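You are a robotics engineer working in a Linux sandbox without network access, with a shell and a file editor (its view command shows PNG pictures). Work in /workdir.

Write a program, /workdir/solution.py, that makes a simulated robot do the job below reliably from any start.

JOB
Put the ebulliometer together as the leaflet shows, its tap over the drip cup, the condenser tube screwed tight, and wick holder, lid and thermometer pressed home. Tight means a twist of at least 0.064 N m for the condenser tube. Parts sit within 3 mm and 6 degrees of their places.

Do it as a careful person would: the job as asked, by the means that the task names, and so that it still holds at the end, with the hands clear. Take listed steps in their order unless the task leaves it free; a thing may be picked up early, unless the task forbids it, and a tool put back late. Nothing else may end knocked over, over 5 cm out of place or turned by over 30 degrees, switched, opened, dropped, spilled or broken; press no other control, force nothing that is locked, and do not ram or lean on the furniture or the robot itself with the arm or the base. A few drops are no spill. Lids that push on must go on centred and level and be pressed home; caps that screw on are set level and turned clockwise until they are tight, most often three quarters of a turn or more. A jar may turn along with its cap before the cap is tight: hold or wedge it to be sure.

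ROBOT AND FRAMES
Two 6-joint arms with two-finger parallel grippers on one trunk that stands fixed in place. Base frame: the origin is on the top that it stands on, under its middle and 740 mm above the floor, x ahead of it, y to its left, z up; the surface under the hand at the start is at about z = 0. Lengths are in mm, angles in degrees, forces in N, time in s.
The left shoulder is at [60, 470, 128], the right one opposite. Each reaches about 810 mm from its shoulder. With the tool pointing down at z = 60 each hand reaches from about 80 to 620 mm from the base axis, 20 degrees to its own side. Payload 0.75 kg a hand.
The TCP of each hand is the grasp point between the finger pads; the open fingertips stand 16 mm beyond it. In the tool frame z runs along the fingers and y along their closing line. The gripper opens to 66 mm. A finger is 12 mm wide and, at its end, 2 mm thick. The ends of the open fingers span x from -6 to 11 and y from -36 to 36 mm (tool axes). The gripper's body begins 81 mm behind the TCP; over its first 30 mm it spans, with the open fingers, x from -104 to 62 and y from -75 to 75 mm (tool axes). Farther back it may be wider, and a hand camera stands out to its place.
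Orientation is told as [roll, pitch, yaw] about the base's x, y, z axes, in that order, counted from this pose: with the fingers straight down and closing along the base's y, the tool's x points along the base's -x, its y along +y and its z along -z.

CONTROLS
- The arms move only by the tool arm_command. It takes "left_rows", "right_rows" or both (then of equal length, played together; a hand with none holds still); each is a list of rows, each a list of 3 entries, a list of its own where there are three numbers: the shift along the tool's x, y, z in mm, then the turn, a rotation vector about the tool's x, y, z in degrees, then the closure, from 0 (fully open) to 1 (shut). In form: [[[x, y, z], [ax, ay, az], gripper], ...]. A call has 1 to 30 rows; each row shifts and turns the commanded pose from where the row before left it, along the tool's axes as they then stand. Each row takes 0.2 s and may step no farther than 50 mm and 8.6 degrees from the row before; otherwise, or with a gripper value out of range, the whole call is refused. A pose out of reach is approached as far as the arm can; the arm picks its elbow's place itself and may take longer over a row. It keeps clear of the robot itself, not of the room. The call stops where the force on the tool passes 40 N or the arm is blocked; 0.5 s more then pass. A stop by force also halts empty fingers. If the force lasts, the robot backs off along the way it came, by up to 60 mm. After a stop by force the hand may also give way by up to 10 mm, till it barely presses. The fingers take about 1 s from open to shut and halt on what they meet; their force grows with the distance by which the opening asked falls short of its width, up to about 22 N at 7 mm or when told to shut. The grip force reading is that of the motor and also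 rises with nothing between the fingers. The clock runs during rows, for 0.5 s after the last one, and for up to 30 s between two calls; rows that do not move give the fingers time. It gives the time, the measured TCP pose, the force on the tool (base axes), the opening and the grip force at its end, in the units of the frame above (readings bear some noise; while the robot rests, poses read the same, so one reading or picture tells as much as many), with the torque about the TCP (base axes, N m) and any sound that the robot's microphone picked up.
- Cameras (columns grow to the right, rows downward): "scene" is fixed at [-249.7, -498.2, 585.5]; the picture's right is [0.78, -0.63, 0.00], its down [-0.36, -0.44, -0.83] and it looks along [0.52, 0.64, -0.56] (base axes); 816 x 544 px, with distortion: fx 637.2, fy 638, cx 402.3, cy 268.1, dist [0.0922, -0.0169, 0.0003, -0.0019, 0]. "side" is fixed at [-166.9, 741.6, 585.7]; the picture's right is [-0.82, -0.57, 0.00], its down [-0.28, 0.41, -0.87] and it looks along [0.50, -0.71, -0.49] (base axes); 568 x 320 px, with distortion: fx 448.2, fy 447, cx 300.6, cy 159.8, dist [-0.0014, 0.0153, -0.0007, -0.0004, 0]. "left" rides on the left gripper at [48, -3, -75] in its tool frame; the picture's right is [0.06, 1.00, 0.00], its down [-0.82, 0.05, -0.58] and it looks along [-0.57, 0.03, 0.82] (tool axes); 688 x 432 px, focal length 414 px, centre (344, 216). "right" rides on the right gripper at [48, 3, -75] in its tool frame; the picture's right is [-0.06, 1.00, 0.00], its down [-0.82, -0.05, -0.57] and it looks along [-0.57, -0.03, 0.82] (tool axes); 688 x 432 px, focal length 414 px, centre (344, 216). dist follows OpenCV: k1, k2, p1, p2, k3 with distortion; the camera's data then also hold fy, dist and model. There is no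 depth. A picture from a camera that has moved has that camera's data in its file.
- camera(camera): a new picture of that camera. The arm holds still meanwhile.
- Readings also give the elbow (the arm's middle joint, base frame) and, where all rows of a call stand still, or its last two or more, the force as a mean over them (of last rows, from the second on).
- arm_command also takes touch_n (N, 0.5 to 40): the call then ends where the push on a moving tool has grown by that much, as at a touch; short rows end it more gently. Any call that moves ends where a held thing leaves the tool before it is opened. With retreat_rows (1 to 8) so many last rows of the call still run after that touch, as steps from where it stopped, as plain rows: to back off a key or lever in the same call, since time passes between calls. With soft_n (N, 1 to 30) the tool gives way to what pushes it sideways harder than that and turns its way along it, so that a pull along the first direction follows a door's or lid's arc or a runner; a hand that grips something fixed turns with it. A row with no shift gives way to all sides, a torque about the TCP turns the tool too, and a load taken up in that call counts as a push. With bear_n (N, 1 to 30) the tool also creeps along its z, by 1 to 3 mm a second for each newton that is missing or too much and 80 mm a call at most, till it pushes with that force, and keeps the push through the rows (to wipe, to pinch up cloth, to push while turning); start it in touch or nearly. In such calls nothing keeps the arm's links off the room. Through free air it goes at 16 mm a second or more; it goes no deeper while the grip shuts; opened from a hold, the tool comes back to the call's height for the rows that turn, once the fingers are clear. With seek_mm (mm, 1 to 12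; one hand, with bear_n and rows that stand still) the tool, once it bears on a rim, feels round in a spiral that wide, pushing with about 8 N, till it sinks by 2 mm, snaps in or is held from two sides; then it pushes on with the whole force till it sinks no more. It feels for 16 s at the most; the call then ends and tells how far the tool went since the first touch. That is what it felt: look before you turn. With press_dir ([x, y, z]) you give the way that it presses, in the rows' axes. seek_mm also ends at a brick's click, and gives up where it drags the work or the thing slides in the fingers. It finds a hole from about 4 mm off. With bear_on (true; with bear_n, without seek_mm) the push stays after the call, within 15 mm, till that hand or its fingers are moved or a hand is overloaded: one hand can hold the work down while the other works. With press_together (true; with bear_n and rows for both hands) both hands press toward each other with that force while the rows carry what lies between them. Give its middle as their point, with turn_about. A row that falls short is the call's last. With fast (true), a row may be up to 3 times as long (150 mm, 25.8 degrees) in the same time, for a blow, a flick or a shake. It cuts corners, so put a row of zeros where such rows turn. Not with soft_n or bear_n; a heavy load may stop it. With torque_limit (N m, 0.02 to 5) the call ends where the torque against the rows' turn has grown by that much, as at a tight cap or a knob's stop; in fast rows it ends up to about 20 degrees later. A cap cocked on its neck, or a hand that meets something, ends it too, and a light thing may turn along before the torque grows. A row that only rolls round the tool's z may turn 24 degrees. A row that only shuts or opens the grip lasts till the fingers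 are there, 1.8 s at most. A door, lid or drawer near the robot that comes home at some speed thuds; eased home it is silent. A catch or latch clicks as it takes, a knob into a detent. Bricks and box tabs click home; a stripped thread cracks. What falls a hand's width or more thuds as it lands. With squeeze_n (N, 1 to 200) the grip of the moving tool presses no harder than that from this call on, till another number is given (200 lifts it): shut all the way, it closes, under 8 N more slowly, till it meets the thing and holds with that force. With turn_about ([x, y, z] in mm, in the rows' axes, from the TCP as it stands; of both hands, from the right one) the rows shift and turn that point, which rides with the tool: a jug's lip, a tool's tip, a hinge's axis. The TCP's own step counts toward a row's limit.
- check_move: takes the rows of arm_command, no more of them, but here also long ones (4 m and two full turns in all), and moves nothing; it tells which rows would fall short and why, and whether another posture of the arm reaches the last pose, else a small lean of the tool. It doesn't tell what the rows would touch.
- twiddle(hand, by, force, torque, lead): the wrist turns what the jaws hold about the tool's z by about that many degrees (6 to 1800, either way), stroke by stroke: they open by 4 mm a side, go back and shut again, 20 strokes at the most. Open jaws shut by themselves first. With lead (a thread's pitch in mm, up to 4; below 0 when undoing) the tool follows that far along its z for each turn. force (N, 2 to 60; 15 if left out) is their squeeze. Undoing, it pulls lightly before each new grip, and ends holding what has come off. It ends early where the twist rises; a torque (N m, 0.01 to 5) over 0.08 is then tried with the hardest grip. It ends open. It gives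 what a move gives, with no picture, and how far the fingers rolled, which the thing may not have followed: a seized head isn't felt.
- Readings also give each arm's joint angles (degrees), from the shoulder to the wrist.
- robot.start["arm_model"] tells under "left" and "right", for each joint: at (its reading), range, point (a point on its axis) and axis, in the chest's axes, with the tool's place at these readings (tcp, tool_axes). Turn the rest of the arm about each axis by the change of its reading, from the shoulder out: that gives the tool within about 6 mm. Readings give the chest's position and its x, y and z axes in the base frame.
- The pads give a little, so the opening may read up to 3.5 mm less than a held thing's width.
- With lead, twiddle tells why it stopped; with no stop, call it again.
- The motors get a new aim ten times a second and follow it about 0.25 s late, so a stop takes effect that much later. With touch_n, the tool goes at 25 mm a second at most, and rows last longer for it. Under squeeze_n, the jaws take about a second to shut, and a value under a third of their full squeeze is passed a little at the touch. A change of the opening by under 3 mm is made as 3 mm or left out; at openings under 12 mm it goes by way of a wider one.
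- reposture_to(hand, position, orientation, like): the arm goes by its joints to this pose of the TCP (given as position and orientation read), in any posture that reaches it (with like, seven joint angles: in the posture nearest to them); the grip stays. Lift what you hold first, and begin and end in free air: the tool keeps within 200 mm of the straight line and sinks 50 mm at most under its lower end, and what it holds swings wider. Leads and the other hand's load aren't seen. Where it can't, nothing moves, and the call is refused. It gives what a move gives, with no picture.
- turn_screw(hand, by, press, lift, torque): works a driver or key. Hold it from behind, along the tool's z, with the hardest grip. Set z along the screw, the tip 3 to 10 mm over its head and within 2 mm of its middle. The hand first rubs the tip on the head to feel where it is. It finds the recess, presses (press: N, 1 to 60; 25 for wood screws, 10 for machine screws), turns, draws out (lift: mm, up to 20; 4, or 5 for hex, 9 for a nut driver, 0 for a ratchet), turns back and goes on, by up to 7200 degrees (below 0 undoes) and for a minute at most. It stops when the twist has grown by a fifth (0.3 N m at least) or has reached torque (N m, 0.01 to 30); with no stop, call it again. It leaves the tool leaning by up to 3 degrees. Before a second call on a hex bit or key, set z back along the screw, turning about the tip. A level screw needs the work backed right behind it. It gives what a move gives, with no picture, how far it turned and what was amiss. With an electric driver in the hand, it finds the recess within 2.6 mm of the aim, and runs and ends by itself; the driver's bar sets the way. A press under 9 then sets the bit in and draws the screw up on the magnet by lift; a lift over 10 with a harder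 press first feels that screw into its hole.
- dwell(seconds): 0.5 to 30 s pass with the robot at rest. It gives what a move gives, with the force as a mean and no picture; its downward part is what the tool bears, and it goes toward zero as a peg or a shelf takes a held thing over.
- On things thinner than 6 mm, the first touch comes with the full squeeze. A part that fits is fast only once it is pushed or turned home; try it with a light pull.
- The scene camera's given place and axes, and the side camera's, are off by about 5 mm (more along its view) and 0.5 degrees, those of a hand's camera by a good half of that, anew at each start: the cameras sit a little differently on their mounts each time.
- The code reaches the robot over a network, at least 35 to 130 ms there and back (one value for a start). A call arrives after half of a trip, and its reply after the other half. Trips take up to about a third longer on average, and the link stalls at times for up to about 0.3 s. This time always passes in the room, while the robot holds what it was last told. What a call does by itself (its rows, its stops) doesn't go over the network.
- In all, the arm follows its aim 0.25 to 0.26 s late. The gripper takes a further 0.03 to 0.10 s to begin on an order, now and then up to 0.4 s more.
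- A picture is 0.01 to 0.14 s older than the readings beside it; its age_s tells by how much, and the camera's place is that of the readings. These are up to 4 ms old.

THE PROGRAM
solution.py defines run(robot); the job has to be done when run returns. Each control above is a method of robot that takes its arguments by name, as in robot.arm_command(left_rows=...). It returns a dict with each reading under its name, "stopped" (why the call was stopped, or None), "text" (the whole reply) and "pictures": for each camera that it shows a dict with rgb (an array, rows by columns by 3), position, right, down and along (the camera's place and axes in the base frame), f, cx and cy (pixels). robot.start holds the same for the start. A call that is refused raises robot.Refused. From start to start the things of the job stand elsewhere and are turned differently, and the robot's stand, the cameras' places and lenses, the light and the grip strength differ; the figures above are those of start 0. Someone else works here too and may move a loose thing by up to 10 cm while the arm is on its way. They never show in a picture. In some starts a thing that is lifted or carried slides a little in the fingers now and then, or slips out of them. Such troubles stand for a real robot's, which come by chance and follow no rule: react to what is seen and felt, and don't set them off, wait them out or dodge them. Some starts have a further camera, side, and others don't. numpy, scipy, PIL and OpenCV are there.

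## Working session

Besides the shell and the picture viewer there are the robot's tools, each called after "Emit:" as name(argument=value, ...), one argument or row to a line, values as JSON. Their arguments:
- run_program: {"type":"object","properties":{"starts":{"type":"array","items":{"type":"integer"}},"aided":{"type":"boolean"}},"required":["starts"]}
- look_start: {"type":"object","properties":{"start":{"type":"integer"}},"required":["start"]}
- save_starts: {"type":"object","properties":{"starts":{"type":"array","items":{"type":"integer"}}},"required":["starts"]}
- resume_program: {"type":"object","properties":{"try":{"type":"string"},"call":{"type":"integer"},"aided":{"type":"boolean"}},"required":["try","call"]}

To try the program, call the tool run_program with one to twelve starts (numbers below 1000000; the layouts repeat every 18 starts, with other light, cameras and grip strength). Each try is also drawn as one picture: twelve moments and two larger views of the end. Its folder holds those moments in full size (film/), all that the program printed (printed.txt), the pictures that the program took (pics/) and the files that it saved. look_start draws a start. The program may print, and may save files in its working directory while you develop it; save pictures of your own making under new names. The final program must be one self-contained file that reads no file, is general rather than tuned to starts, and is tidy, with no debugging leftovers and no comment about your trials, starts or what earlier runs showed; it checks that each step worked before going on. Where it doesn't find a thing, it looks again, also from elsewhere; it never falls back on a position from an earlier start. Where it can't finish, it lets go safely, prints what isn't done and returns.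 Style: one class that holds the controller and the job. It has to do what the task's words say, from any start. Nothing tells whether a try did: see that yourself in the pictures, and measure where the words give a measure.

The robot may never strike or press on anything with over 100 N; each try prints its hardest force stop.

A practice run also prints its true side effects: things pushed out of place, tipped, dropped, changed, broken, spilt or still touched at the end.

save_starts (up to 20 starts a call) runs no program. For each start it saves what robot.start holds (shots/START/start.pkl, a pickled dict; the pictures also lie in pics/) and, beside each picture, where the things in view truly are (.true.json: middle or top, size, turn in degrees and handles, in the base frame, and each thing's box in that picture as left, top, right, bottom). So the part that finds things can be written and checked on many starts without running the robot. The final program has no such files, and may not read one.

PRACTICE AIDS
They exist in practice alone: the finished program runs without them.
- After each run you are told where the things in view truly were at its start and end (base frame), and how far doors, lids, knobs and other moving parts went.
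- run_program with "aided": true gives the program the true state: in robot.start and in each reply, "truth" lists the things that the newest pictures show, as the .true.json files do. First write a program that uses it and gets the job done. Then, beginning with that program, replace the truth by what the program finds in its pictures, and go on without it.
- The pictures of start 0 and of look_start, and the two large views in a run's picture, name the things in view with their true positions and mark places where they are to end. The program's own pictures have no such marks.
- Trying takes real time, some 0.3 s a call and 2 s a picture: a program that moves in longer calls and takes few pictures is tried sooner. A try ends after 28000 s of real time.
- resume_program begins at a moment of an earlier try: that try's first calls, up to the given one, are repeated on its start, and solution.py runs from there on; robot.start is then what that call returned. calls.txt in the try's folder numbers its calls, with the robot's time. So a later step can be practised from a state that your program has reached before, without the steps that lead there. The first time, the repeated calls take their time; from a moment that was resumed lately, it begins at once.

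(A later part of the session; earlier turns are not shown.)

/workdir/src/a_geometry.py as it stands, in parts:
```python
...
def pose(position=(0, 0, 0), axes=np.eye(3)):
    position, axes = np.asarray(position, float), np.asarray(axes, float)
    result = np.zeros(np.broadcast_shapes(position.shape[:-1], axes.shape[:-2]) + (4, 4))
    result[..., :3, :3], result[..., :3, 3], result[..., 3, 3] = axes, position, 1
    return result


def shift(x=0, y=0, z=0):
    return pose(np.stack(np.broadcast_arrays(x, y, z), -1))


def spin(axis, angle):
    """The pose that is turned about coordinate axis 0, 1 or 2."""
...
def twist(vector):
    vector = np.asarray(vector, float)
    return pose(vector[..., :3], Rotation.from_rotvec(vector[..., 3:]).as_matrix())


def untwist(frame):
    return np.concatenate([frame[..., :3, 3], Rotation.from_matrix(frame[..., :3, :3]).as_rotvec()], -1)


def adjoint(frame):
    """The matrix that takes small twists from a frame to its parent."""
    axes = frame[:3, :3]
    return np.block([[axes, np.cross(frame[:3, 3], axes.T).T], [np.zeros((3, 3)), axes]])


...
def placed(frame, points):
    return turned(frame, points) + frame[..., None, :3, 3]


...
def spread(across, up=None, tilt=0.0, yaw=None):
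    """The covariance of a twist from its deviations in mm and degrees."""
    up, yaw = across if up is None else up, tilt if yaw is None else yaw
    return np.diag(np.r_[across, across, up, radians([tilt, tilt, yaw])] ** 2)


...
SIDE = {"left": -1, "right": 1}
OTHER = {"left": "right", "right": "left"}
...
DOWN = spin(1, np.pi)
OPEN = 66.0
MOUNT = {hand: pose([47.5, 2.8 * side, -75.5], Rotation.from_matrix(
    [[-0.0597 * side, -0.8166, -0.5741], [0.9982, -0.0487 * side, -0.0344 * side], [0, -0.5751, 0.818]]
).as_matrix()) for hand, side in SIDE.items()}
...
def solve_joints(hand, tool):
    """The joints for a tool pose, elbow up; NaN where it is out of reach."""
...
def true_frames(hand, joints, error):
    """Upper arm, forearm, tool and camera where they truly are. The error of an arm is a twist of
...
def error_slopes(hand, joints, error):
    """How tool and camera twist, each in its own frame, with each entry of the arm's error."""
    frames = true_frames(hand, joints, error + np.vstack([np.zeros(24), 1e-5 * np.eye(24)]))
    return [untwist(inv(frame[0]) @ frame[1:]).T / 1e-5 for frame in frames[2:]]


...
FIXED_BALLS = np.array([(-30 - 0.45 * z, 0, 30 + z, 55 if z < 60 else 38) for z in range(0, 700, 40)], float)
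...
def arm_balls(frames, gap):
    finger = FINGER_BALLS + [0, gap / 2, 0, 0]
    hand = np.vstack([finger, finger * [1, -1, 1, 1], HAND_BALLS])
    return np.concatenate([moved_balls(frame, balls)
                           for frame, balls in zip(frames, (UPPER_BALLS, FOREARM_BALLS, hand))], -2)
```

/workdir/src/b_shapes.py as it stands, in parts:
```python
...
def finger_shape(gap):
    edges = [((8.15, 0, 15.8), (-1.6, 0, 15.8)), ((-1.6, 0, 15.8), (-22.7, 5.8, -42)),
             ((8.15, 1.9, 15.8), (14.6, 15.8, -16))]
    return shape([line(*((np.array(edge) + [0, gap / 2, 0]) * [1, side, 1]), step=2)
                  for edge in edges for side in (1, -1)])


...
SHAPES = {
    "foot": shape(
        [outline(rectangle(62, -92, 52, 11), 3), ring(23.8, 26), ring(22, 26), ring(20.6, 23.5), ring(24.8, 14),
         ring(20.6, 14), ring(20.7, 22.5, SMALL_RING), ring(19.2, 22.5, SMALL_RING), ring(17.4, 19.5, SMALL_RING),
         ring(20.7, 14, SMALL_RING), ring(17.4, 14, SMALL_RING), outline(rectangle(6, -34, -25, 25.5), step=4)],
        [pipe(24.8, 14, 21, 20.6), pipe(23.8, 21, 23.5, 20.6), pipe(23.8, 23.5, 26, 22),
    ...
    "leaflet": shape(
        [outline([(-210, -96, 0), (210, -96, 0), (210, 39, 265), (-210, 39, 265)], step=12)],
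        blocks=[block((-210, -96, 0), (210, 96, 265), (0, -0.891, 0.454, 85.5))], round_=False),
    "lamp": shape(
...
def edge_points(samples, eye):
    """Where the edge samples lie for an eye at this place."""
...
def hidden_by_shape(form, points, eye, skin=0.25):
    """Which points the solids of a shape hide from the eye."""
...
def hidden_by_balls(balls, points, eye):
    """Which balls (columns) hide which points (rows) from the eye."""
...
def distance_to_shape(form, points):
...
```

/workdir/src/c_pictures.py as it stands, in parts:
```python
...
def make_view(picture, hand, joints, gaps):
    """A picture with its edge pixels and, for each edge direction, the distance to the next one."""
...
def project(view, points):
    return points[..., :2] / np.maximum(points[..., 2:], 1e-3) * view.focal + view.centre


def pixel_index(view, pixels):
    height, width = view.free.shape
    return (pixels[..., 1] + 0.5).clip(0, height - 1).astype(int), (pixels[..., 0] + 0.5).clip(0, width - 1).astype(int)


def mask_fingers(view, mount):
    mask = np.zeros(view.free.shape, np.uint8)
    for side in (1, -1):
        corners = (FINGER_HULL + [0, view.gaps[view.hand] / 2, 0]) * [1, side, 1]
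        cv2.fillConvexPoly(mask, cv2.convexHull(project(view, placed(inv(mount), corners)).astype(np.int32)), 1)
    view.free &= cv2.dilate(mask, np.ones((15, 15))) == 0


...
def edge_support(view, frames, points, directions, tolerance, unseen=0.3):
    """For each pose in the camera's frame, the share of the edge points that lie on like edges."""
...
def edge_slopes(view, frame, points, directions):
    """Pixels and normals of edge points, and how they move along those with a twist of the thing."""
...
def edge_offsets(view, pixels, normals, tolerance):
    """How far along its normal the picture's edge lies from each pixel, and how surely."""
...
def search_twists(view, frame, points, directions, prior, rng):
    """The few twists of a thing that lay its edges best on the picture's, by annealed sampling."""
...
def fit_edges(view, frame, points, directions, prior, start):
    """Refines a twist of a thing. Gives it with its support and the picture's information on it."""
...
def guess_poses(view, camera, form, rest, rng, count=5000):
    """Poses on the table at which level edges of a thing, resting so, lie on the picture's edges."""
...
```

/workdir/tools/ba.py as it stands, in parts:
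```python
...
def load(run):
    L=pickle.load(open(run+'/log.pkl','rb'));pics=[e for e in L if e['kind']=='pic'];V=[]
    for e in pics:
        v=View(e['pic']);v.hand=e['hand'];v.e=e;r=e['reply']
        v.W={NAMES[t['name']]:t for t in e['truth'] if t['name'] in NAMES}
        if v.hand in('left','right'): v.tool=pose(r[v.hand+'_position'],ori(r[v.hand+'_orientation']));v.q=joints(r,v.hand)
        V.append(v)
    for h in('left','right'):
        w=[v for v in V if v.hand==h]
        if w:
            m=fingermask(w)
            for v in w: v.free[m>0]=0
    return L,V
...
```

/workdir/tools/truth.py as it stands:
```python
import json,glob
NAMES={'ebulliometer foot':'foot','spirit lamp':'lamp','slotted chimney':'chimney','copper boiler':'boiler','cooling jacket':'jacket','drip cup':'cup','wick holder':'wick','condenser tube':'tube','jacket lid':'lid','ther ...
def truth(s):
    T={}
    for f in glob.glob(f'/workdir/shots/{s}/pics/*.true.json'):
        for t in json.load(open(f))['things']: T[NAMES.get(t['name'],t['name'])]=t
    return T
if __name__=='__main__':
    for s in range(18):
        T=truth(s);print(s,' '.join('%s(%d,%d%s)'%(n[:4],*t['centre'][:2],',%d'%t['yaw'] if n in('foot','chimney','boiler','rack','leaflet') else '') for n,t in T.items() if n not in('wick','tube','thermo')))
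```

```bash
cd /workdir; python3 - <<'E'
import re
s=open('src/a_geometry.py').read()
s=re.sub(r'FIXED_BALLS = .*\n','''FIXED_BALLS = np.array([(0, 0, 5, 52), (0, 0, 30, 52), (0, 0, 70, 42)]
                       + [(-0.33 * z, 0, 105 + z, 30) for z in range(0, 600, 30)], float)
''',s)
open('src/a_geometry.py','w').write(s)
s=open('src/b_shapes.py').read()
s=s.replace("(210, 39, 265), (-210, 39, 265)","(210, 57, 263), (-210, 57, 263)").replace("(0, -0.891, 0.454, 85.5)","(0, -0.866, 0.5, 83)")
open('src/b_shapes.py','w').write(s)
E
cat > src/d_estimate.py <<'E'
# ---------------------------------------------------------------- the job

ARM_DOUBT = np.r_[7, 7, 5, radians([0.2, 0.2, 0.3, 0.7, 0.7, 0.7, 1.5, 2.5, 2.5]),
                  0.5, 0.5, 0.5, radians([0.12, 0.12, 0.12]), 3, 3, 3, radians([0.3, 0.3, 0.3])]
SLOTS = {"left": slice(0, 24), "right": slice(24, 48),
         **{name: slice(48 + 6 * index, 54 + 6 * index) for index, name in enumerate(SHAPES)}}
RACKED = ("tube", "thermometer", "wick")
RACK_DEPTH = {"tube": 22, "thermometer": 16, "wick": 23}
GOOD_SUPPORT = 0.5


class Assembler:
    def __init__(self, robot):
        self.robot = robot
        self.reading = robot.start
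        self.rng = np.random.default_rng(0)
        self.error = {hand: np.zeros(24) for hand in SIDE}
        self.posture = {hand: self.joints(hand) for hand in SIDE}
        self.poses = {}  # in the base frame, or in the tool frame of the hand that holds the thing
        self.holder = {}
        self.cov = np.diag(np.r_[ARM_DOUBT, ARM_DOUBT, np.zeros(6 * len(SHAPES))] ** 2)

    # ------------------------------------------------------------ what is known

    def joints(self, hand):
        axes = Rotation.from_euler("xyz", self.reading[hand + "_orientation"], degrees=True).as_matrix()
        return solve_joints(hand, pose(self.reading[hand + "_position"], axes) @ DOWN)

    def gap(self, hand):
        return self.reading[hand + "_finger_gap"]

    def frames(self, hand, joints=None):
        return true_frames(hand, self.joints(hand) if joints is None else joints, self.error[hand])

    def tool(self, hand):
        return self.frames(hand)[2]

    def where(self, name, joints=None):
        hand = self.holder.get(name)
        if hand is None:
            return self.poses[name]
        return self.frames(hand, joints and joints[hand])[2] @ self.poses[name]

    def assume(self, name, frame, doubt, on=None):
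        """Starts the estimate of a thing anew; it shares the uncertainty of the thing it is on."""
        self.poses[name] = frame
        self.holder.pop(name, None)
        slopes = np.zeros((6, len(self.cov)))
        if on:
            slopes[:, SLOTS[on]] = adjoint(inv(frame) @ self.poses[on])
        self.rebase(name, slopes, doubt)

    def rebase(self, name, slopes, doubt):
        slot = SLOTS[name]
        self.cov[slot] = slopes @ self.cov
        self.cov[:, slot] = self.cov @ slopes.T
        self.cov[slot, slot] += doubt

    def drift(self, joints):
        """The part of an arm's error that belongs to its posture fades as the arm moves."""
        for hand in SIDE:
            keep = np.exp(-norm(joints[hand] - self.posture[hand]) / 0.8)
            index = SLOTS[hand].start + np.arange(12, 18)
            self.error[hand][12:18] *= keep
            self.cov[index] *= keep
            self.cov[:, index] *= keep
            self.cov[index, index] += (1 - keep ** 2) * ARM_DOUBT[12:18] ** 2
        self.posture = joints

    def absorb(self, slopes, fit, floor):
        gain = self.cov @ slopes.T @ inv(np.eye(6) + fit.information @ (slopes @ self.cov @ slopes.T + floor))
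        self.cov = self.cov - gain @ fit.information @ slopes @ self.cov
        self.cov = (self.cov + self.cov.T) / 2
        step = gain @ fit.pull
        self.error = {hand: error + step[SLOTS[hand]] for hand, error in self.error.items()}
        self.poses = {name: frame @ twist(step[SLOTS[name]]) for name, frame in self.poses.items()}

    def belief(self):
        return self.cov.copy(), {hand: error.copy() for hand, error in self.error.items()}, dict(self.poses), self.posture

    def restore(self, belief):
        self.cov, self.error, self.poses, self.posture = belief
        self.cov, self.error, self.poses, self.posture = self.belief()

    # ------------------------------------------------------------ seeing

    def add_view(self, picture, hand):
        view = make_view(picture, hand, {side: self.joints(side) for side in SIDE}, {side: self.gap(side) for side in SIDE})
        if view.gaps[hand] > OPEN - 2:
            self.observe_fingers(view)
        mask_fingers(view, MOUNT[hand] @ twist(self.error[hand][18:]))
        return view

    def observe_fingers(self, view):
        """The open fingers show how the camera sits on the hand."""
        frame = inv(MOUNT[view.hand] @ twist(self.error[view.hand][18:]))
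        samples = finger_shape(view.gaps[view.hand]).samples
        samples = samples[view.free[pixel_index(view, project(view, placed(frame, samples[:, :3])))]]
        slopes = np.zeros((6, len(self.cov)))
        slopes[:, SLOTS[view.hand]][:, 18:] = -adjoint(inv(frame))
        floor = spread(0.7, tilt=0.4)
        fit = self.best_fit(view, frame, lambda _: (samples[:, :3], samples[:, 3:6]), slopes @ self.cov @ slopes.T + floor)
        if fit and fit.support > GOOD_SUPPORT:
            self.absorb(slopes, fit, floor)

    def visible_edges(self, view, name, frame):
        """Points and directions of the edges that show when a thing has this pose before the camera."""
        form, other = SHAPES[name], OTHER[view.hand]
        eye = inv(frame)[:3, 3]
        points = edge_points(form.samples, eye)
        seen = placed(frame, points)
        index = np.flatnonzero((seen[:, 2] > 25) & view.free[pixel_index(view, project(view, seen))])
        if len(index):
            index = index[~hidden_by_shape(form, points[index], eye)]
            camera = self.frames(view.hand, view.joints[view.hand])[3]
            world = placed(camera, seen)
            balls = np.vstack([FIXED_BALLS, arm_balls(self.frames(other, view.joints[other]), view.gaps[other])])
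            index = index[~hidden_by_balls(balls, world[index], camera[:3, 3]).any(1)]
            for blocker in self.poses.keys() - {name}:
                local, solid = inv(self.where(blocker, view.joints)), SHAPES[blocker]
                targets, source = placed(local, world[index]), (local @ camera)[:3, 3]
                if hidden_by_balls(np.array([[*solid.centre, solid.radius]]), targets, source).any():
                    index = index[~hidden_by_shape(solid, targets, source)]
        return points[index], form.samples[index, 3:6]

    def best_fit(self, view, frame, edges_at, prior):
        points, directions = edges_at(frame)
        if len(points) < 14:
            return None
        fits = []
        starts = search_twists(view, frame, points, directions, prior, self.rng)
        if starts.any():
            points, directions = edges_at(frame @ twist(starts[0]))
        if len(points) < 14:
            return None
        for start in starts:
            fit = fit_edges(view, frame, points, directions, prior, start)
            fit.merit = fit.support - 0.004 * fit.twist @ solve(prior + 1e-12 * np.eye(6), fit.twist)
            fits.append(fit)
        return max(fits, key=lambda fit: fit.merit)

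    def observe(self, view, name):
        """Fits a thing to a picture and, if it fits, corrects all that is known. Gives the fit, or
        None where too little of the thing shows."""
        self.drift(view.joints)
        frame = inv(self.frames(view.hand, view.joints[view.hand])[3]) @ self.where(name, view.joints)
        centre = placed(frame, SHAPES[name].centre[None])[0]
        if norm(centre) > 900 or (abs(centre[:2]) > (0.85, 0.55) * centre[2:] + 1.3 * SHAPES[name].radius).any():
            return None
        slopes = np.zeros((6, len(self.cov)))
        slopes[:, SLOTS[name]] = np.eye(6)
        slopes[:, SLOTS[view.hand]] = -adjoint(inv(frame)) @ error_slopes(
            view.hand, view.joints[view.hand], self.error[view.hand])[1]
        hand = self.holder.get(name)
        if hand:
            slopes[:, SLOTS[hand]] += adjoint(inv(self.poses[name])) @ error_slopes(hand, view.joints[hand], self.error[hand])[0]
        sight = np.r_[centre @ frame[:3, :3], 0, 0, 0]
        floor = spread(0.1 + 0.0005 * norm(centre), tilt=0.25) * (25 if name == "leaflet" else 1) + np.outer(sight, sight) * 0.006 ** 2
        fit = self.best_fit(view, frame, lambda at: self.visible_edges(view, name, at), slopes @ self.cov @ slopes.T + floor)
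        if fit and fit.support > GOOD_SUPPORT:
            self.absorb(slopes, fit, floor)
        return fit

    def observe_all(self, view):
        names = sorted(self.poses, key=lambda name: np.trace(self.cov[SLOTS[name], SLOTS[name]]))
        return {name: self.observe(view, name) for name in names}

    def evidence(self, name, views):
        """How well the pictures bear out the assumed pose of a thing; they refine it on the way."""
        total = 0.0
        for view in views:
            fit = self.observe(view, name)
            if fit:
                total += (fit.support - GOOD_SUPPORT) * min(1.0, 2.5 * fit.count / len(SHAPES[name].samples))
            if total < 0:
                break
        return total

    def best_yaw(self, view, name, frame):
        camera = self.frames(view.hand, view.joints[view.hand])[3]
        options = frame @ spin(2, radians(np.arange(0, 360, 8)))
        support = []
        for option in inv(camera) @ options:
            points, directions = self.visible_edges(view, name, option)
            support.append(edge_support(view, option, points, directions, 1.8) if len(points) else 0)
        return options[np.argmax(support)]

    def choose(self, name, trials, doubt, on=None):
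        """Tries poses of a thing, each on its list of pictures, and keeps the one that is borne out best."""
        before, best, most = self.belief(), None, 0.15
        for frame, views in trials:
            self.assume(name, frame, doubt, on)
            total = self.evidence(name, views)
            if total > most:
                best, most = self.belief(), total
            self.restore(before)
            if most > 0.8:
                break
        if best:
            self.restore(best)
        return best is not None

    def find(self, name, views):
        """Looks for a thing anywhere on the table."""
        self.poses.pop(name, None)
        if name in RACKED and "rack" in self.poses:
            holes = [self.poses["rack"] @ shift(x, 0, RACK_DEPTH[name]) for x in (-65, 0, 65)]
            return self.choose(name, [(hole, views) for hole in holes if not self.taken(hole)],
                               spread(0.5, 0.4, 0.4, 0), "rack")
        guesses = [(support, frame, view) for view in views for support, frame in guess_poses(
            view, self.frames(view.hand, view.joints[view.hand])[3], SHAPES[name], np.eye(4), self.rng)
            if not self.taken(frame)]
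        guesses.sort(key=lambda guess: -guess[0])
        trials = ((self.best_yaw(view, name, frame) if name in ("foot", "chimney", "boiler") else frame,
                   [view] + [other for other in views if other is not view]) for _, frame, view in guesses[:8])
        return self.choose(name, trials, spread(15, 0.05, 0.05, 0 if SHAPES[name].round else 6))

    def taken(self, frame):
        """Whether a known thing stands at this place."""
        return any(distance_to_shape(SHAPES[name], placed(inv(self.where(name)), frame[None, :3, 3] + 14 * Z))[0] < 0
                   for name in self.poses)

E
cat > tools/core.py <<'E'
import sys,pickle,time,glob;sys.path.insert(0,'/workdir/tools')
from truth import truth,NAMES
exec(compile(''.join(open(f).read() for f in sorted(glob.glob('/workdir/src/[a-y]_*.py'))),'/workdir/view/built.py','exec'))
open('/workdir/view/built.py','w').write(''.join(open(f).read() for f in sorted(glob.glob('/workdir/src/[a-y]_*.py'))))
np.set_printoptions(precision=2,suppress=True,linewidth=200)
exec(open('/workdir/tools/devlib.py').read())
E
cat > tools/devlib.py <<'E'
TN={'ebulliometer foot':'foot','spirit lamp':'lamp','slotted chimney':'chimney','copper boiler':'boiler','cooling jacket':'jacket','drip cup':'cup','wick holder':'wick','condenser tube':'tube','jacket lid':'lid','thermometer':'thermometer','thermometer holder':'rack','ebulliometer leaflet':'leaflet'}
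def tpose(t):
    n=TN[t['name']];return pose([*t['centre'][:2],t['foot_top_z'][0]])@spin(2,radians(t['yaw']))@shift(y={'boiler':17,'foot':20}.get(n,0))
def draw(A,v,sc=1.5,flip=True):
    rgb=(v.colour@inv(OPPONENT.T)).clip(0,255);im=(255*(rgb[...,::-1]/255.)**.75).astype(np.uint8)
    im[~v.free,0]=np.maximum(im[~v.free,0],110);im=cv2.resize(im,None,fx=sc,fy=sc,interpolation=cv2.INTER_CUBIC);cam=A.frames(v.hand,v.joints[v.hand])[3]
    for n in A.poses:
        M=inv(cam)@A.where(n,v.joints);P,D=A.visible_edges(v,n,M)
        for q in project(v,placed(M,P)): cv2.circle(im,tuple(np.rint(((q+.5)*sc-.5)*8).astype(int)),7,(255,0,255),-1,cv2.LINE_AA,3)
    return np.ascontiguousarray(im[::-1,::-1]) if flip else im
def sheet(ims,cols=2,out='/workdir/view/a.png'):
    ims=list(ims);ims+=[0*ims[0]]*(-len(ims)%cols);cv2.imwrite(out,np.vstack([np.hstack(ims[i:i+cols]) for i in range(0,len(ims),cols)]))
E
cat > tools/t1.py <<'E'
exec(open('tools/core.py').read())
L=pickle.load(open(sys.argv[1]+'/log.pkl','rb'));A=Assembler(SimpleNamespace(start=L[0]['reply']))
pics=[e for e in L if e['kind']=='pic' and e['hand'] in SIDE][::int(sys.argv[2])]
T={TN[t['name']]:tpose(t) for e in pics for t in e['truth'] if t['name'] in TN}
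t0=time.time();V=[]
for e in pics: A.reading=e['reply'];V.append(A.add_view(e['pic'],e['hand']))
print(len(V),'views',time.time()-t0,{h:A.error[h][18:]*[1,1,1,57,57,57] for h in SIDE})
for n in ['foot','rack','leaflet','boiler','chimney','cup','jacket','lamp','lid',*RACKED]:
    t0=time.time();ok=A.find(n,V)
    print(n,ok,round(time.time()-t0,1),untwist(inv(T[n])@A.poses[n])*[1,1,1,57.3,57.3,57.3] if ok and n in T else '')
sheet([draw(A,v,1.1) for v in V[::len(V)//6][:6]])
E
OMP_NUM_THREADS=1 python3 tools/t1.py runs/005_start10 5
```

```text
18 views 1.807976484298706 {'left': array([-1.2 ,  0.36, -4.92,  0.32, -0.02,  0.08]), 'right': array([-0.57, -1.53, -4.48, -0.02, -0.09, -0.03])}
foot True 1.7 [-1.99 -3.04  0.   -0.   -0.    0.26]
rack True 1.3 [   0.83   -2.99    0.      0.01    0.   -179.76]
leaflet True 1.2 [ 3.09 -1.18  0.01 -0.01 -0.    0.18]
boiler True 1.4 [ 3.81  2.43  0.   -0.01  0.03 -0.08]
chimney True 1.2 [-2.76 -4.34 -0.    0.01 -0.03 -0.15]
cup True 1.0 [ -1.53  -3.43  -0.     0.     0.02 -69.32]
jacket True 1.2 [  2.66  -0.14   0.    -0.02  -0.01 -49.89]
lamp True 1.2 [-1.86 -2.55 -0.    0.01  0.01 -3.88]
lid True 1.0 [ -0.21  -2.56   0.     0.    -0.01 142.89]
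tube True 0.1 [   0.16   -2.39   -0.3    -0.37    0.28 -179.73]
thermometer False 0.0 
wick True 0.1 [  -0.04   -2.23   -0.05    0.59    1.19 -179.73]
```

View /workdir/view/a.png

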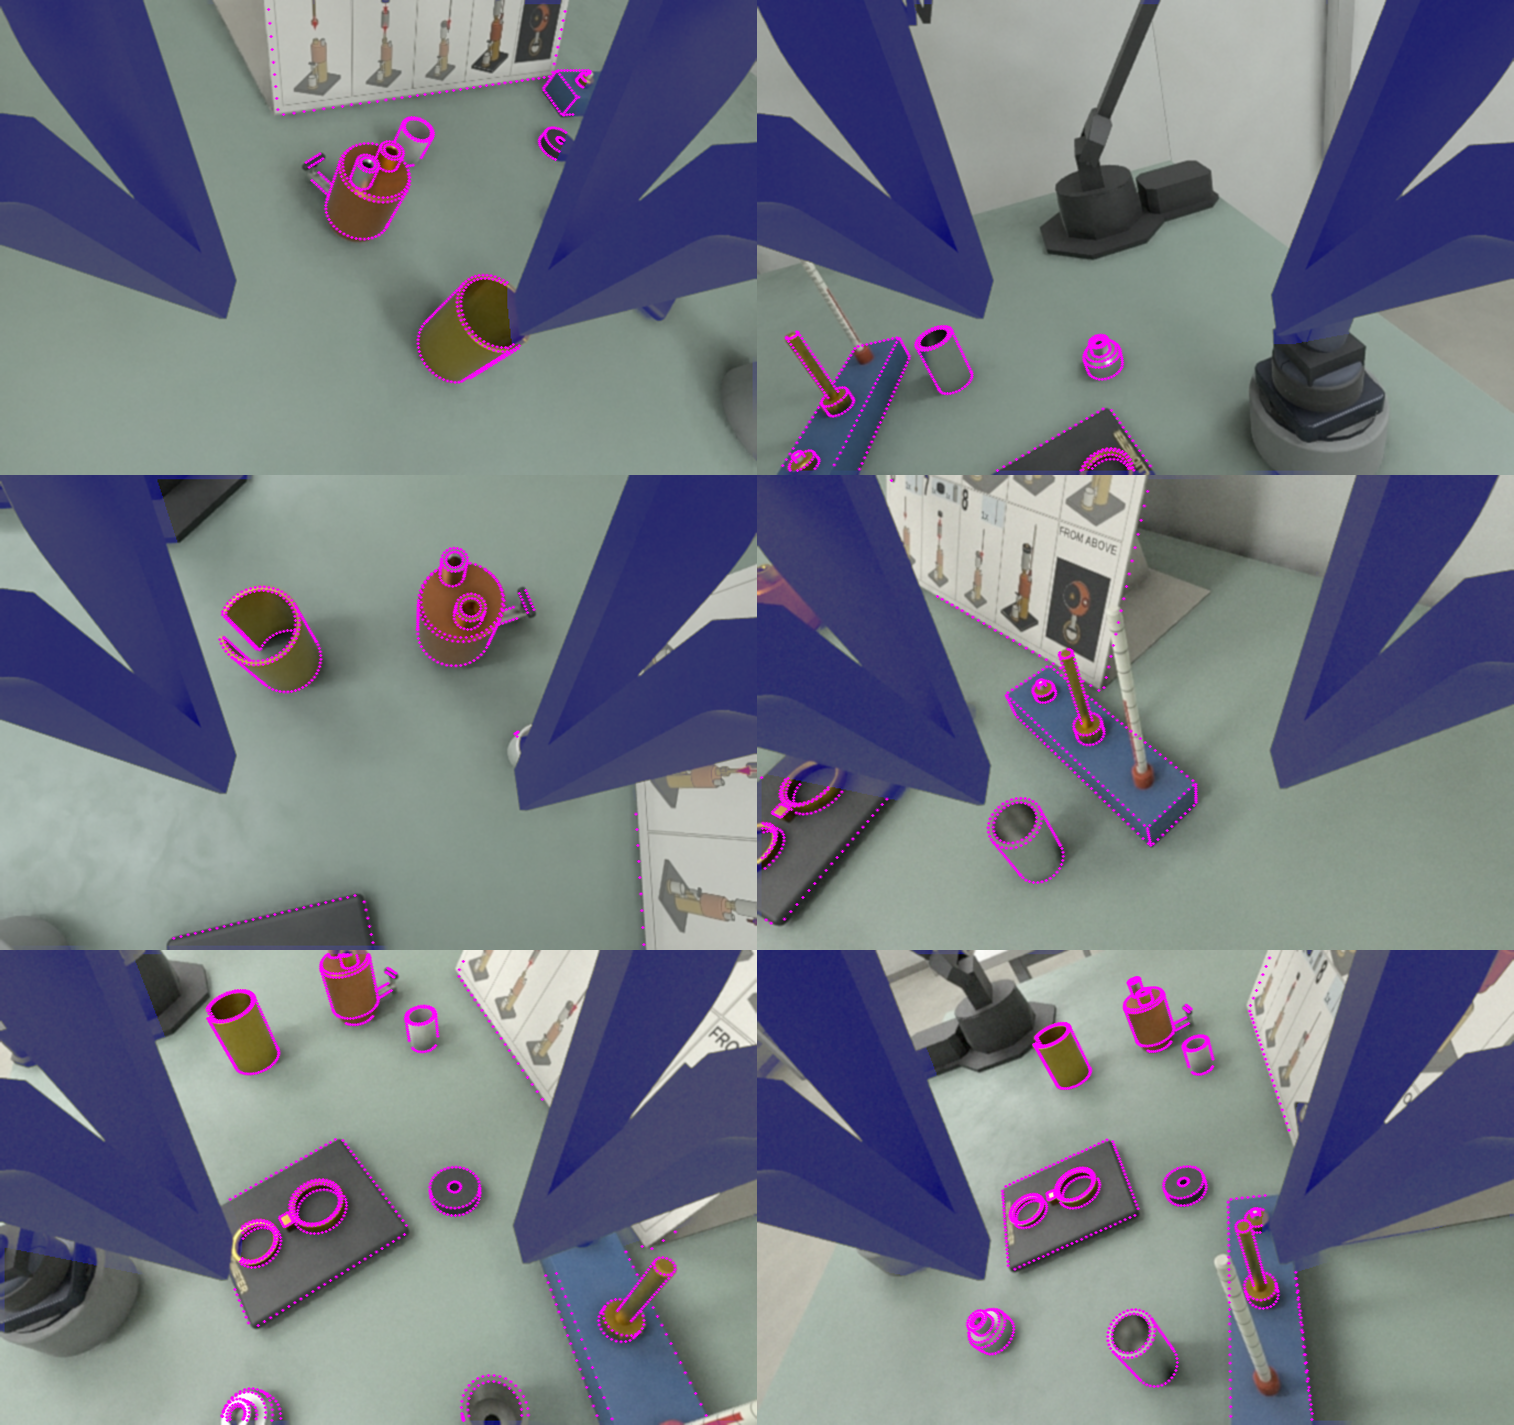

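```bash
cd /workdir; cat > /tmp/fm.py <<'E'
exec(open('tools/core.py').read())
for s in range(18):
    st=pickle.load(open(f'shots/{s}/start.pkl','rb'));A=Assembler(SimpleNamespace(start=st))
    for h in SIDE: A.add_view(st['pictures'][h],h)
    print(s,*[(A.error[h][18:]*[1,1,1,57,57,57]).round(1) for h in SIDE])
E
OMP_NUM_THREADS=1 python3 /tmp/fm.py
```

```text
0 [ 0.1  2.9 -3.  -0.1  0.2  0. ] [ 0.8 -0.9  6.8  0.  -0.1 -0. ]
1 [ 0.6 -0.3 -1.9  0.1  0.1 -0. ] [-3.   0.8 -0.7 -0.  -0.2  0. ]
2 [ 0.2  3.5 -2.8 -0.1  0.1  0.1] [ 2.8 -0.4  4.3  0.  -0.1  0. ]
3 [-2.  -1.5  3.6  0.1  0.  -0. ] [ 0.9 -0.  -3.5  0.  -0.1 -0. ]
4 [-2.3 -2.   3.5  0.   0.1  0. ] [ 1.8  1.9  1.4  0.  -0.  -0. ]
5 [-1.8  0.4  1.9  0.   0.1 -0. ] [ 0.4  1.5 -0.3  0.  -0.1  0. ]
6 [-1.8  1.1 -1.1  0.1  0.1 -0.1] [ 0.5  0.8 -6.1  0.  -0.1  0. ]
7 [ 0.7  0.9 -4.   0.   0.1 -0.1] [-1.5 -1.1 -2.7 -0.  -0.2  0.1]
8 [-0.4  1.6  1.7 -0.1  0.   0.1] [ 3.6 -0.1 -2.8  0.   0.   0. ]
9 [ 1.   1.5  5.9  0.   0.2 -0. ] [ 1.9  0.1  2.9  0.   0.  -0.2]
10 [-1.2  0.  -4.7  0.1 -0.   0. ] [-0.7 -1.4 -4.3  0.  -0.  -0. ]
11 [ 0.9  0.2 -0.8 -0.1  0.1 -0. ] [ 2.7 -0.5 -2.7 -0.   0.   0. ]
12 [-1.   3.4  2.6 -0.1  0.   0.1] [-0.2  1.3 -3.  -0.1 -0.   0.1]
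13 [ 0.6  0.9  1.6 -0.   0.1 -0. ] [-3.8 -0.2 -5.2  0.1 -0.3  0.1]
14 [ 0.6 -0.2 -0.7  0.1 -0.  -0. ] [-0.9  2.2 -5.3 -0.  -0.   0. ]
15 [-1.7  2.1 -3.1  0.   0.   0. ] [ 0.2  0.8 -0.5 -0.  -0.1 -0. ]
16 [ 0.3  0.8  3.1 -0.1  0.  -0. ] [ 2.4 -0.6 -5.  -0.  -0.   0.1]
17 [-0.6 -0.2  3.6 -0.  -0.  -0.1] [ 0.3 -0.4 -3.5 -0.1 -0.1  0.1]
```

```bash
cd /workdir; cat > tools/dimfit.py <<'E'
# batch fit of per-primitive corrections.  records: list of (run, view, errors, {name:(key,pose,holder)})
def prim_basis(e):
    """list of (label, dE) for one primitive"""
    n=len(e);z=np.zeros((n,7));out=[]
    if abs(e[:,6]).max()>0:
        d=z.copy();d[:,6]=np.sign(e[:,6]);out.append(('rho',d))
    c=e[:,:3].mean(0);flat=np.ptp(e[:,2])<1e-6;straight=np.ptp(e[:,3:6],axis=0).max()<1e-6
    if flat:
        d=z.copy();d[:,2]=1;out.append(('z',d))
        if not straight:
            d=z.copy();d[:,0]=e[:,4];d[:,1]=-e[:,3];out.append(('r',d))
    if not(straight and abs(e[0,3])>.9): d=z.copy();d[:,0]=1;out.append(('x',d))
    if not(straight and abs(e[0,4])>.9): d=z.copy();d[:,1]=1;out.append(('y',d))
    return out
def describe(e):
    c=e[:,:3].mean(0);flat=np.ptp(e[:,2])<1e-6;straight=np.ptp(e[:,3:6],axis=0).max()<1e-6
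    if flat and not straight: return 'ring r%.1f z%.1f (%.0f,%.0f)'%(np.hypot(*(e[:,:2]-c[:2]).T).mean(),c[2],c[0],c[1])
    return 'line rho%.1f (%.0f,%.0f,%.0f)'%(abs(e[0,6]),*c)
def dimfit(records,names,sigs=(2,1.5,1.5,1.2,1,1,1,1),near=330):
    par=[];base={n:SHAPES[n].samples.copy() for n in SHAPES};B={n:[] for n in SHAPES};own={}
    for n in SHAPES:
        o=0;own[n]=np.concatenate([[k]*len(e) for k,e in enumerate(SHAPES[n].edges)])
        for k,e in enumerate(SHAPES[n].edges):
            for lab,d in prim_basis(e):
                if lab in'xy' and n not in('foot','boiler','leaflet') or n=='foot' and lab=='x' or n=='rack' and k!=1: continue
                D=np.zeros_like(base[n]);D[o:o+len(e)]=d;B[n].append((len(par),D));par.append((n,k,lab))
            o+=len(e)
    sd=np.array([.05 if (l=='z' and base[n][own[n]==k,2].max()<.1) else .1 if l in'xy' and abs(base[n][own[n]==k,:2].mean(0)).max()<3.5 else 1.5 for n,k,l in par])
    th=np.zeros(len(par));idx={};N=len(par);x={};pri=[sd]
    def slot(key,s,v0):
        nonlocal N
        if key not in idx: idx[key]=np.arange(N,N+len(s));N+=len(s);pri.append(s);x[key]=v0
    keep=np.r_[0:12,18:24];P0={};A=Assembler.__new__(Assembler)
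    for i,(run,v,err,things) in enumerate(records):
        for h in SIDE: slot((run,h),ARM_DOUBT[keep],err[h][keep].copy());slot((i,'loc',h),ARM_DOUBT[12:18],err[h][12:18].copy())
        for n,(key,T,hold) in things.items():
            flat=abs(T[2,3])<.3 and not hold
            slot((run,key),np.r_[3,3,.02,2e-4,2e-4,.03] if flat else np.r_[3,3,3,.03,.03,.03],np.zeros(6));P0.setdefault((run,key),T)
    pri=np.concatenate(pri)
    for sig in sigs:
        H=np.diag(1/pri**2);cur=np.zeros(N);cur[:len(par)]=th
        for k in idx: cur[idx[k]]=x[k]
        b=-cur/pri**2;hit={};rs=[]
        for n in SHAPES: SHAPES[n].samples=base[n]+sum(th[j]*D for j,D in B[n])
        for i,(run,v,err,things) in enumerate(records):
            A.error={h:np.r_[x[run,h][:12],x[i,'loc',h],x[run,h][12:]] for h in SIDE}
            A.poses={n:P0[run,k]@twist(x[run,k]) for n,(k,T,hold) in things.items()};A.holder={n:t[2] for n,t in things.items() if t[2]}
            cam=A.frames(v.hand,v.joints[v.hand])[3];S={h:error_slopes(h,v.joints[h],A.error[h]) for h in SIDE}
            for n,(key,T,hold) in things.items():
                if n not in v.good: continue
                M=inv(cam)@A.where(n,v.joints);P,D=A.visible_edges(v,n,M)
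                if len(P)<10: continue
                eye=inv(M)[:3,3];E=SHAPES[n].samples;allp=edge_points(E,eye);k=norm(P[:,None]-allp[None],axis=2).argmin(1)
                u,nn,J=edge_slopes(v,M,P,D);d,w=edge_offsets(v,u,nn,sig);dist=norm(placed(M,P),axis=1)
                if dist.mean()<near or n=='leaflet':
                    for q in set(own[n][k]): m=own[n][k]==q;hit.setdefault((n,q),[]).append((m.sum(),w[m].sum(),(w*d*d)[m].sum()))
                w=w*np.minimum(1,(200/dist)**2);rs.append(np.c_[d,w])
                Jc=-J@adjoint(inv(M))@S[v.hand][1];cols=[idx[run,key],idx[run,v.hand],idx[i,'loc',v.hand]];Js=[J,Jc[:,keep],Jc[:,12:18]]
                if hold:
                    Jh=J@adjoint(inv(A.poses[n]))@S[hold][0]
                    if hold==v.hand: Js[1]=Js[1]+Jh[:,keep];Js[2]=Js[2]+Jh[:,12:18]
                    else: cols+=[idx[run,hold],idx[i,'loc',hold]];Js+=[Jh[:,keep],Jh[:,12:18]]
                cols.append([j for j,_ in B[n]]);Js.append(np.array([((edge_points(E[k]+.01*Dd[k],eye)-P)*J[:,:3]).sum(1)/.01 for _,Dd in B[n]]).T)
                c=np.concatenate(cols).astype(int);J=np.hstack(Js);H[np.ix_(c,c)]+=J.T@(J*w[:,None]);b[c]+=J.T@(w*d)
        s=solve(H,b);th+=s[:len(par)];rs=np.vstack(rs)
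        for k in idx: x[k]=x[k]+s[idx[k]]
    print('rms',np.sqrt((rs[:,0]**2*rs[:,1]).sum()/rs[:,1].sum()).round(3),'loc',np.std([x[k] for k in x if len(k)==3 and k[2]==records[k[0]][1].hand],0)*[1,1,1,57,57,57])
    sg=np.sqrt(np.diag(inv(H)))
    for n in names:
        for k,e in enumerate(SHAPES[n].edges):
            h=np.sum(hit.get((n,k),[(1e-9,0,0)]),0)
            print('%-8s %-28s n%5d hit %.2f rms %.2f '%(n[:8],describe(e),h[0],h[1]/h[0],np.sqrt(h[2]/(h[1]+1e-9))),' '.join('%s%+.2f%s'%(l,th[j],'?'*int(sg[j]>.3)) for j,(m,q,l) in enumerate(par) if m==n and q==k and sd[j]>.2))
    for n in SHAPES: SHAPES[n].samples=base[n]
    return x
E
cat > tools/t2.py <<'E'
exec(open('tools/core.py').read());exec(open('tools/dimfit.py').read())
def old_records(runs):
  R=[]
  for run in runs:
    L=pickle.load(open(run+'/log.pkl','rb'));A=Assembler(SimpleNamespace(start=L[0]['reply']))
    pics=[e for e in L if e['kind']=='pic' and e['hand'] in SIDE];keys={};cur={};V=[]
    for e in pics:
        A.reading=e['reply'];v=A.add_view(e['pic'],e['hand'])
        for t in e['truth']:
            n=TN.get(t['name'])
            if n and (n not in cur or norm(tpose(t)-cur[n])>3): cur[n]=tpose(t);keys[n]=(n,len(V));A.assume(n,cur[n],spread(.6,.5 if n in RACKED else .05,.3 if n in RACKED else .05,.5))
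        for n in sorted(A.poses,key=lambda n:n!='foot'): A.observe(v,n)
        v.good=[n for n,f in A.observe_all(v).items() if f and f.support>.4];v.distance=None;V.append(v)
        R.append((run,v,{h:A.error[h].copy() for h in SIDE},{n:(keys[n],A.poses[n],None) for n in A.poses}))
    for r in R[::-1]:
        if r[0]==run:
            for h in SIDE: r[2][h][:12]=A.error[h][:12];r[2][h][18:]=A.error[h][18:]
  return R
if __name__=='__main__': x=dimfit(old_records(sys.argv[1:]),list(SHAPES))
E
time OMP_NUM_THREADS=2 python3 tools/t2.py runs/003_start0 runs/005_start10 runs/005_start16
```

```text
rms 0.38 loc [0.19 0.18 0.17 0.05 0.05 0.04]
foot     ring r76.8 z11.0 (0,-20)     n  766 hit 0.87 rms 0.22  rho+3.04 z-1.63 r-3.15 y+0.01
foot     ring r23.8 z26.0 (-0,0)      n  442 hit 0.86 rms 0.26  z+0.07 r-0.24
foot     ring r22.0 z26.0 (0,0)       n  418 hit 0.78 rms 0.69  z+0.84 r+0.15
foot     ring r20.6 z23.5 (0,0)       n  335 hit 0.84 rms 0.57  z-0.11 r+0.14
foot     ring r24.8 z14.0 (-0,-0)     n  158 hit 0.80 rms 0.51  z+0.82 r-0.12
foot     ring r20.6 z14.0 (0,0)       n  227 hit 0.66 rms 0.82  z+0.26 r+0.24
foot     ring r20.7 z22.5 (-0,-62)    n  368 hit 0.87 rms 0.22  z+0.47 r-0.09 y-0.03
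foot     ring r19.2 z22.5 (0,-62)     n  349 hit 0.70 rms 0.70  z+0.62 r+0.11 y+1.58
foot     ring r17.4 z19.5 (0,-62)     n  329 hit 0.75 rms 0.70  z+0.53 r-0.55 y-0.03
foot     ring r20.7 z14.0 (-0,-62)    n    0 hit 0.00 rms 0.00  z+0.00? r+0.00? y+0.00?
foot     ring r17.4 z14.0 (0,-62)     n  116 hit 0.73 rms 0.70  z-0.46 r+0.39 y-0.02
foot     ring r6.0 z25.5 (0,-30)      n  193 hit 0.87 rms 0.33  z+0.09 r-0.02 y+0.18
rack     ring r65.2 z34.0 (-0,0)      n  564 hit 0.85 rms 0.29  
rack     ring r65.2 z3.0 (-0,0)       n  285 hit 0.87 rms 0.31  z+1.58 r+0.33
rack     line rho0.0 (-95,-25,18)     n   76 hit 0.85 rms 0.43  
rack     line rho0.0 (-95,25,18)      n   49 hit 0.86 rms 0.33  
rack     line rho0.0 (95,-25,18)      n   22 hit 0.86 rms 0.31  
rack     line rho0.0 (95,25,18)       n   18 hit 0.86 rms 0.26  
leaflet  line rho0.0 (-0,-19,131)     n 2295 hit 0.74 rms 0.62  x-0.17? y+0.61?
lamp     ring r19.0 z17.0 (-0,0)      n  299 hit 0.82 rms 0.28  z+0.05 r-0.02
lamp     ring r16.0 z21.8 (-0,0)      n  274 hit 0.85 rms 0.25  z+0.03 r+0.01
lamp     ring r9.5 z21.8 (-0,0)       n    0 hit 0.00 rms 0.00  z+0.00? r+0.00?
lamp     ring r9.5 z34.0 (-0,0)       n  224 hit 0.77 rms 0.29  z-0.23 r+0.10
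lamp     ring r6.4 z34.0 (0,0)        n  182 hit 0.86 rms 0.34  z-0.14 r+0.05
lamp     ring r5.3 z31.7 (-0,0)       n  140 hit 0.81 rms 0.52  z+0.31 r+0.31
lamp     ring r18.6 z0.0 (0,0)        n  135 hit 0.77 rms 0.47  r+0.14
lamp     line rho19.0 (0,0,10)        n   90 hit 0.61 rms 0.32  rho-0.12
lamp     line rho9.5 (0,0,28)         n   95 hit 0.78 rms 0.32  rho-0.13
cup      ring r16.4 z38.0 (0,0)       n  357 hit 0.86 rms 0.26  z-0.11 r+0.06
cup      ring r14.2 z38.0 (-0,0)      n  325 hit 0.87 rms 0.17  z+0.00 r+0.18
cup      ring r14.5 z0.0 (-0,0)       n   22 hit 0.79 rms 0.36  r-0.12
cup      line rho16.4 (0,0,22)        n  215 hit 0.80 rms 0.44  rho-0.22
wick     ring r9.3 z20.0 (0,0)        n  314 hit 0.82 rms 0.57  z+0.54? r+0.02
wick     ring r9.3 z11.4 (0,0)        n  149 hit 0.77 rms 0.49  z-0.38? r-0.25
wick     ring r3.2 z28.0 (-0,0)       n  213 hit 0.81 rms 0.54  z-0.09? r-0.30
wick     ring r4.5 z0.0 (-0,0)        n    0 hit 0.00 rms 0.00  r-0.17?
wick     line rho9.3 (0,0,16)         n    0 hit 0.00 rms 0.00  rho+0.00?
wick     line rho3.2 (0,0,24)         n    0 hit 0.00 rms 0.00  rho+0.00?
wick     line rho4.5 (0,0,6)          n    0 hit 0.00 rms 0.00  rho+0.21?
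chimney  ring r28.4 z0.0 (0,3)        n  266 hit 0.85 rms 0.32  r+0.14
chimney  ring r28.4 z74.5 (0,3)       n  613 hit 0.87 rms 0.27  z-0.07 r+0.14
chimney  ring r25.6 z0.0 (0,3)        n  218 hit 0.84 rms 0.32  r+0.15
chimney  ring r25.6 z74.5 (0,3)       n  562 hit 0.87 rms 0.29  z+0.03 r+0.23
chimney  line rho28.6 (0,0,37)        n   65 hit 0.82 rms 0.54  rho-1.08
chimney  line rho0.0 (9,-27,37)       n  222 hit 0.79 rms 0.46  
chimney  line rho0.0 (-9,-27,37)      n  196 hit 0.78 rms 0.39  
chimney  line rho0.0 (8,-25,37)       n  149 hit 0.82 rms 0.58  
chimney  line rho0.0 (-8,-25,37)      n  135 hit 0.83 rms 0.48  
boiler   ring r29.0 z69.3 (-0,0)      n  905 hit 0.86 rms 0.27  z+0.22 r+0.34
boiler   ring r27.4 z73.0 (-0,0)      n  928 hit 0.73 rms 0.52  z-0.06 r+0.11
boiler   ring r29.0 z15.5 (-0,0)      n  475 hit 0.84 rms 0.42  z+1.54 r+0.17
boiler   ring r21.0 z0.0 (-0,0)       n    0 hit 0.00 rms 0.00  r+0.61
boiler   line rho29.0 (0,0,42)        n  639 hit 0.79 rms 0.48  rho+0.11
boiler   line rho25.0 (0,0,10)        n    0 hit 0.00 rms 0.00  rho+0.00?
boiler   ring r9.4 z87.0 (-13,0)      n  582 hit 0.86 rms 0.25  z-0.24 r+0.12 x-0.00 y+0.00
boiler   ring r6.4 z87.0 (-13,0)      n  488 hit 0.80 rms 0.25  z-0.06 r+0.20 x-0.00 y+0.01
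boiler   ring r9.4 z73.0 (-13,0)      n  303 hit 0.80 rms 0.42  z-0.25 r-0.01 x-0.08 y-0.03
boiler   line rho9.4 (-13,0,80)       n  239 hit 0.80 rms 0.50  rho-0.06 x-0.04 y+0.02
boiler   ring r8.2 z93.0 (19,0)       n  463 hit 0.85 rms 0.19  z-0.23 r-0.01 x-0.07 y-0.06
boiler   ring r5.5 z93.0 (19,-0)      n  399 hit 0.85 rms 0.23  z-0.08 r+0.12 x-0.06 y-0.06
boiler   ring r8.2 z73.0 (19,0)       n    0 hit 0.00 rms 0.00  z+0.00? r+0.00? x+0.00? y+0.00?
boiler   line rho8.2 (19,0,83)        n  294 hit 0.81 rms 0.53  rho-0.22 x+0.01 y-0.04
boiler   line rho4.8 (0,-42,11)       n  198 hit 0.81 rms 0.51  rho-0.50 z+0.34 x-1.06
boiler   line rho2.5 (0,-58,28)       n  241 hit 0.87 rms 0.28  rho-0.02 z-0.09 y-0.31
tube     ring r11.4 z26.0 (-0,0)      n  621 hit 0.86 rms 0.34  z+0.55? r-0.15
tube     ring r11.4 z12.5 (-0,0)      n   89 hit 0.86 rms 0.34  z+0.24? r-0.49
tube     ring r4.5 z103.5 (-0,0)      n  358 hit 0.85 rms 0.35  z-1.12? r+0.36
tube     ring r5.0 z0.0 (-0,0)        n    0 hit 0.00 rms 0.00  r+0.00?
tube     line rho11.4 (0,0,19)        n  277 hit 0.80 rms 0.67  rho+0.00
tube     line rho4.5 (0,0,64)         n 1048 hit 0.85 rms 0.40  rho+0.29
tube     line rho5.0 (0,0,6)          n    0 hit 0.00 rms 0.00  rho+0.00?
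jacket   ring r18.0 z62.0 (-0,0)      n  636 hit 0.84 rms 0.30  z+0.18 r-0.00
jacket   ring r14.6 z62.0 (-0,0)      n  550 hit 0.86 rms 0.25  z+0.27 r+0.12
jacket   ring r18.0 z0.0 (-0,0)       n  246 hit 0.69 rms 0.39  r-0.05
jacket   line rho18.0 (0,0,31)        n  571 hit 0.79 rms 0.41  rho-0.18
lid      ring r21.4 z12.5 (-0,0)      n  206 hit 0.86 rms 0.23  z+0.42 r+0.11
lid      ring r5.4 z12.5 (-0,-0)      n   95 hit 0.87 rms 0.22  z+0.59 r+0.27
lid      ring r21.4 z0.0 (-0,0)       n   72 hit 0.84 rms 0.38  r-0.11
lid      line rho21.4 (0,0,6)         n   47 hit 0.83 rms 0.23  rho-0.01
thermome ring r7.6 z32.5 (-0,-0)      n  526 hit 0.80 rms 0.50  z+0.22? r+0.11
thermome ring r7.6 z18.5 (-0,-0)      n  179 hit 0.87 rms 0.21  z-0.23? r-0.33
thermome ring r3.9 z177.0 (-0,-0)     n  300 hit 0.71 rms 0.76  z+0.00? r-0.26
thermome line rho7.6 (0,0,25)         n  296 hit 0.87 rms 0.18  rho-0.10
thermome line rho3.9 (0,0,105)        n 2403 hit 0.85 rms 0.29  rho-0.11
thermome line rho3.5 (0,0,10)         n    0 hit 0.00 rms 0.00  rho+0.00?
real	1m32.021s
user	2m52.682s
sys	0m1.976s
```

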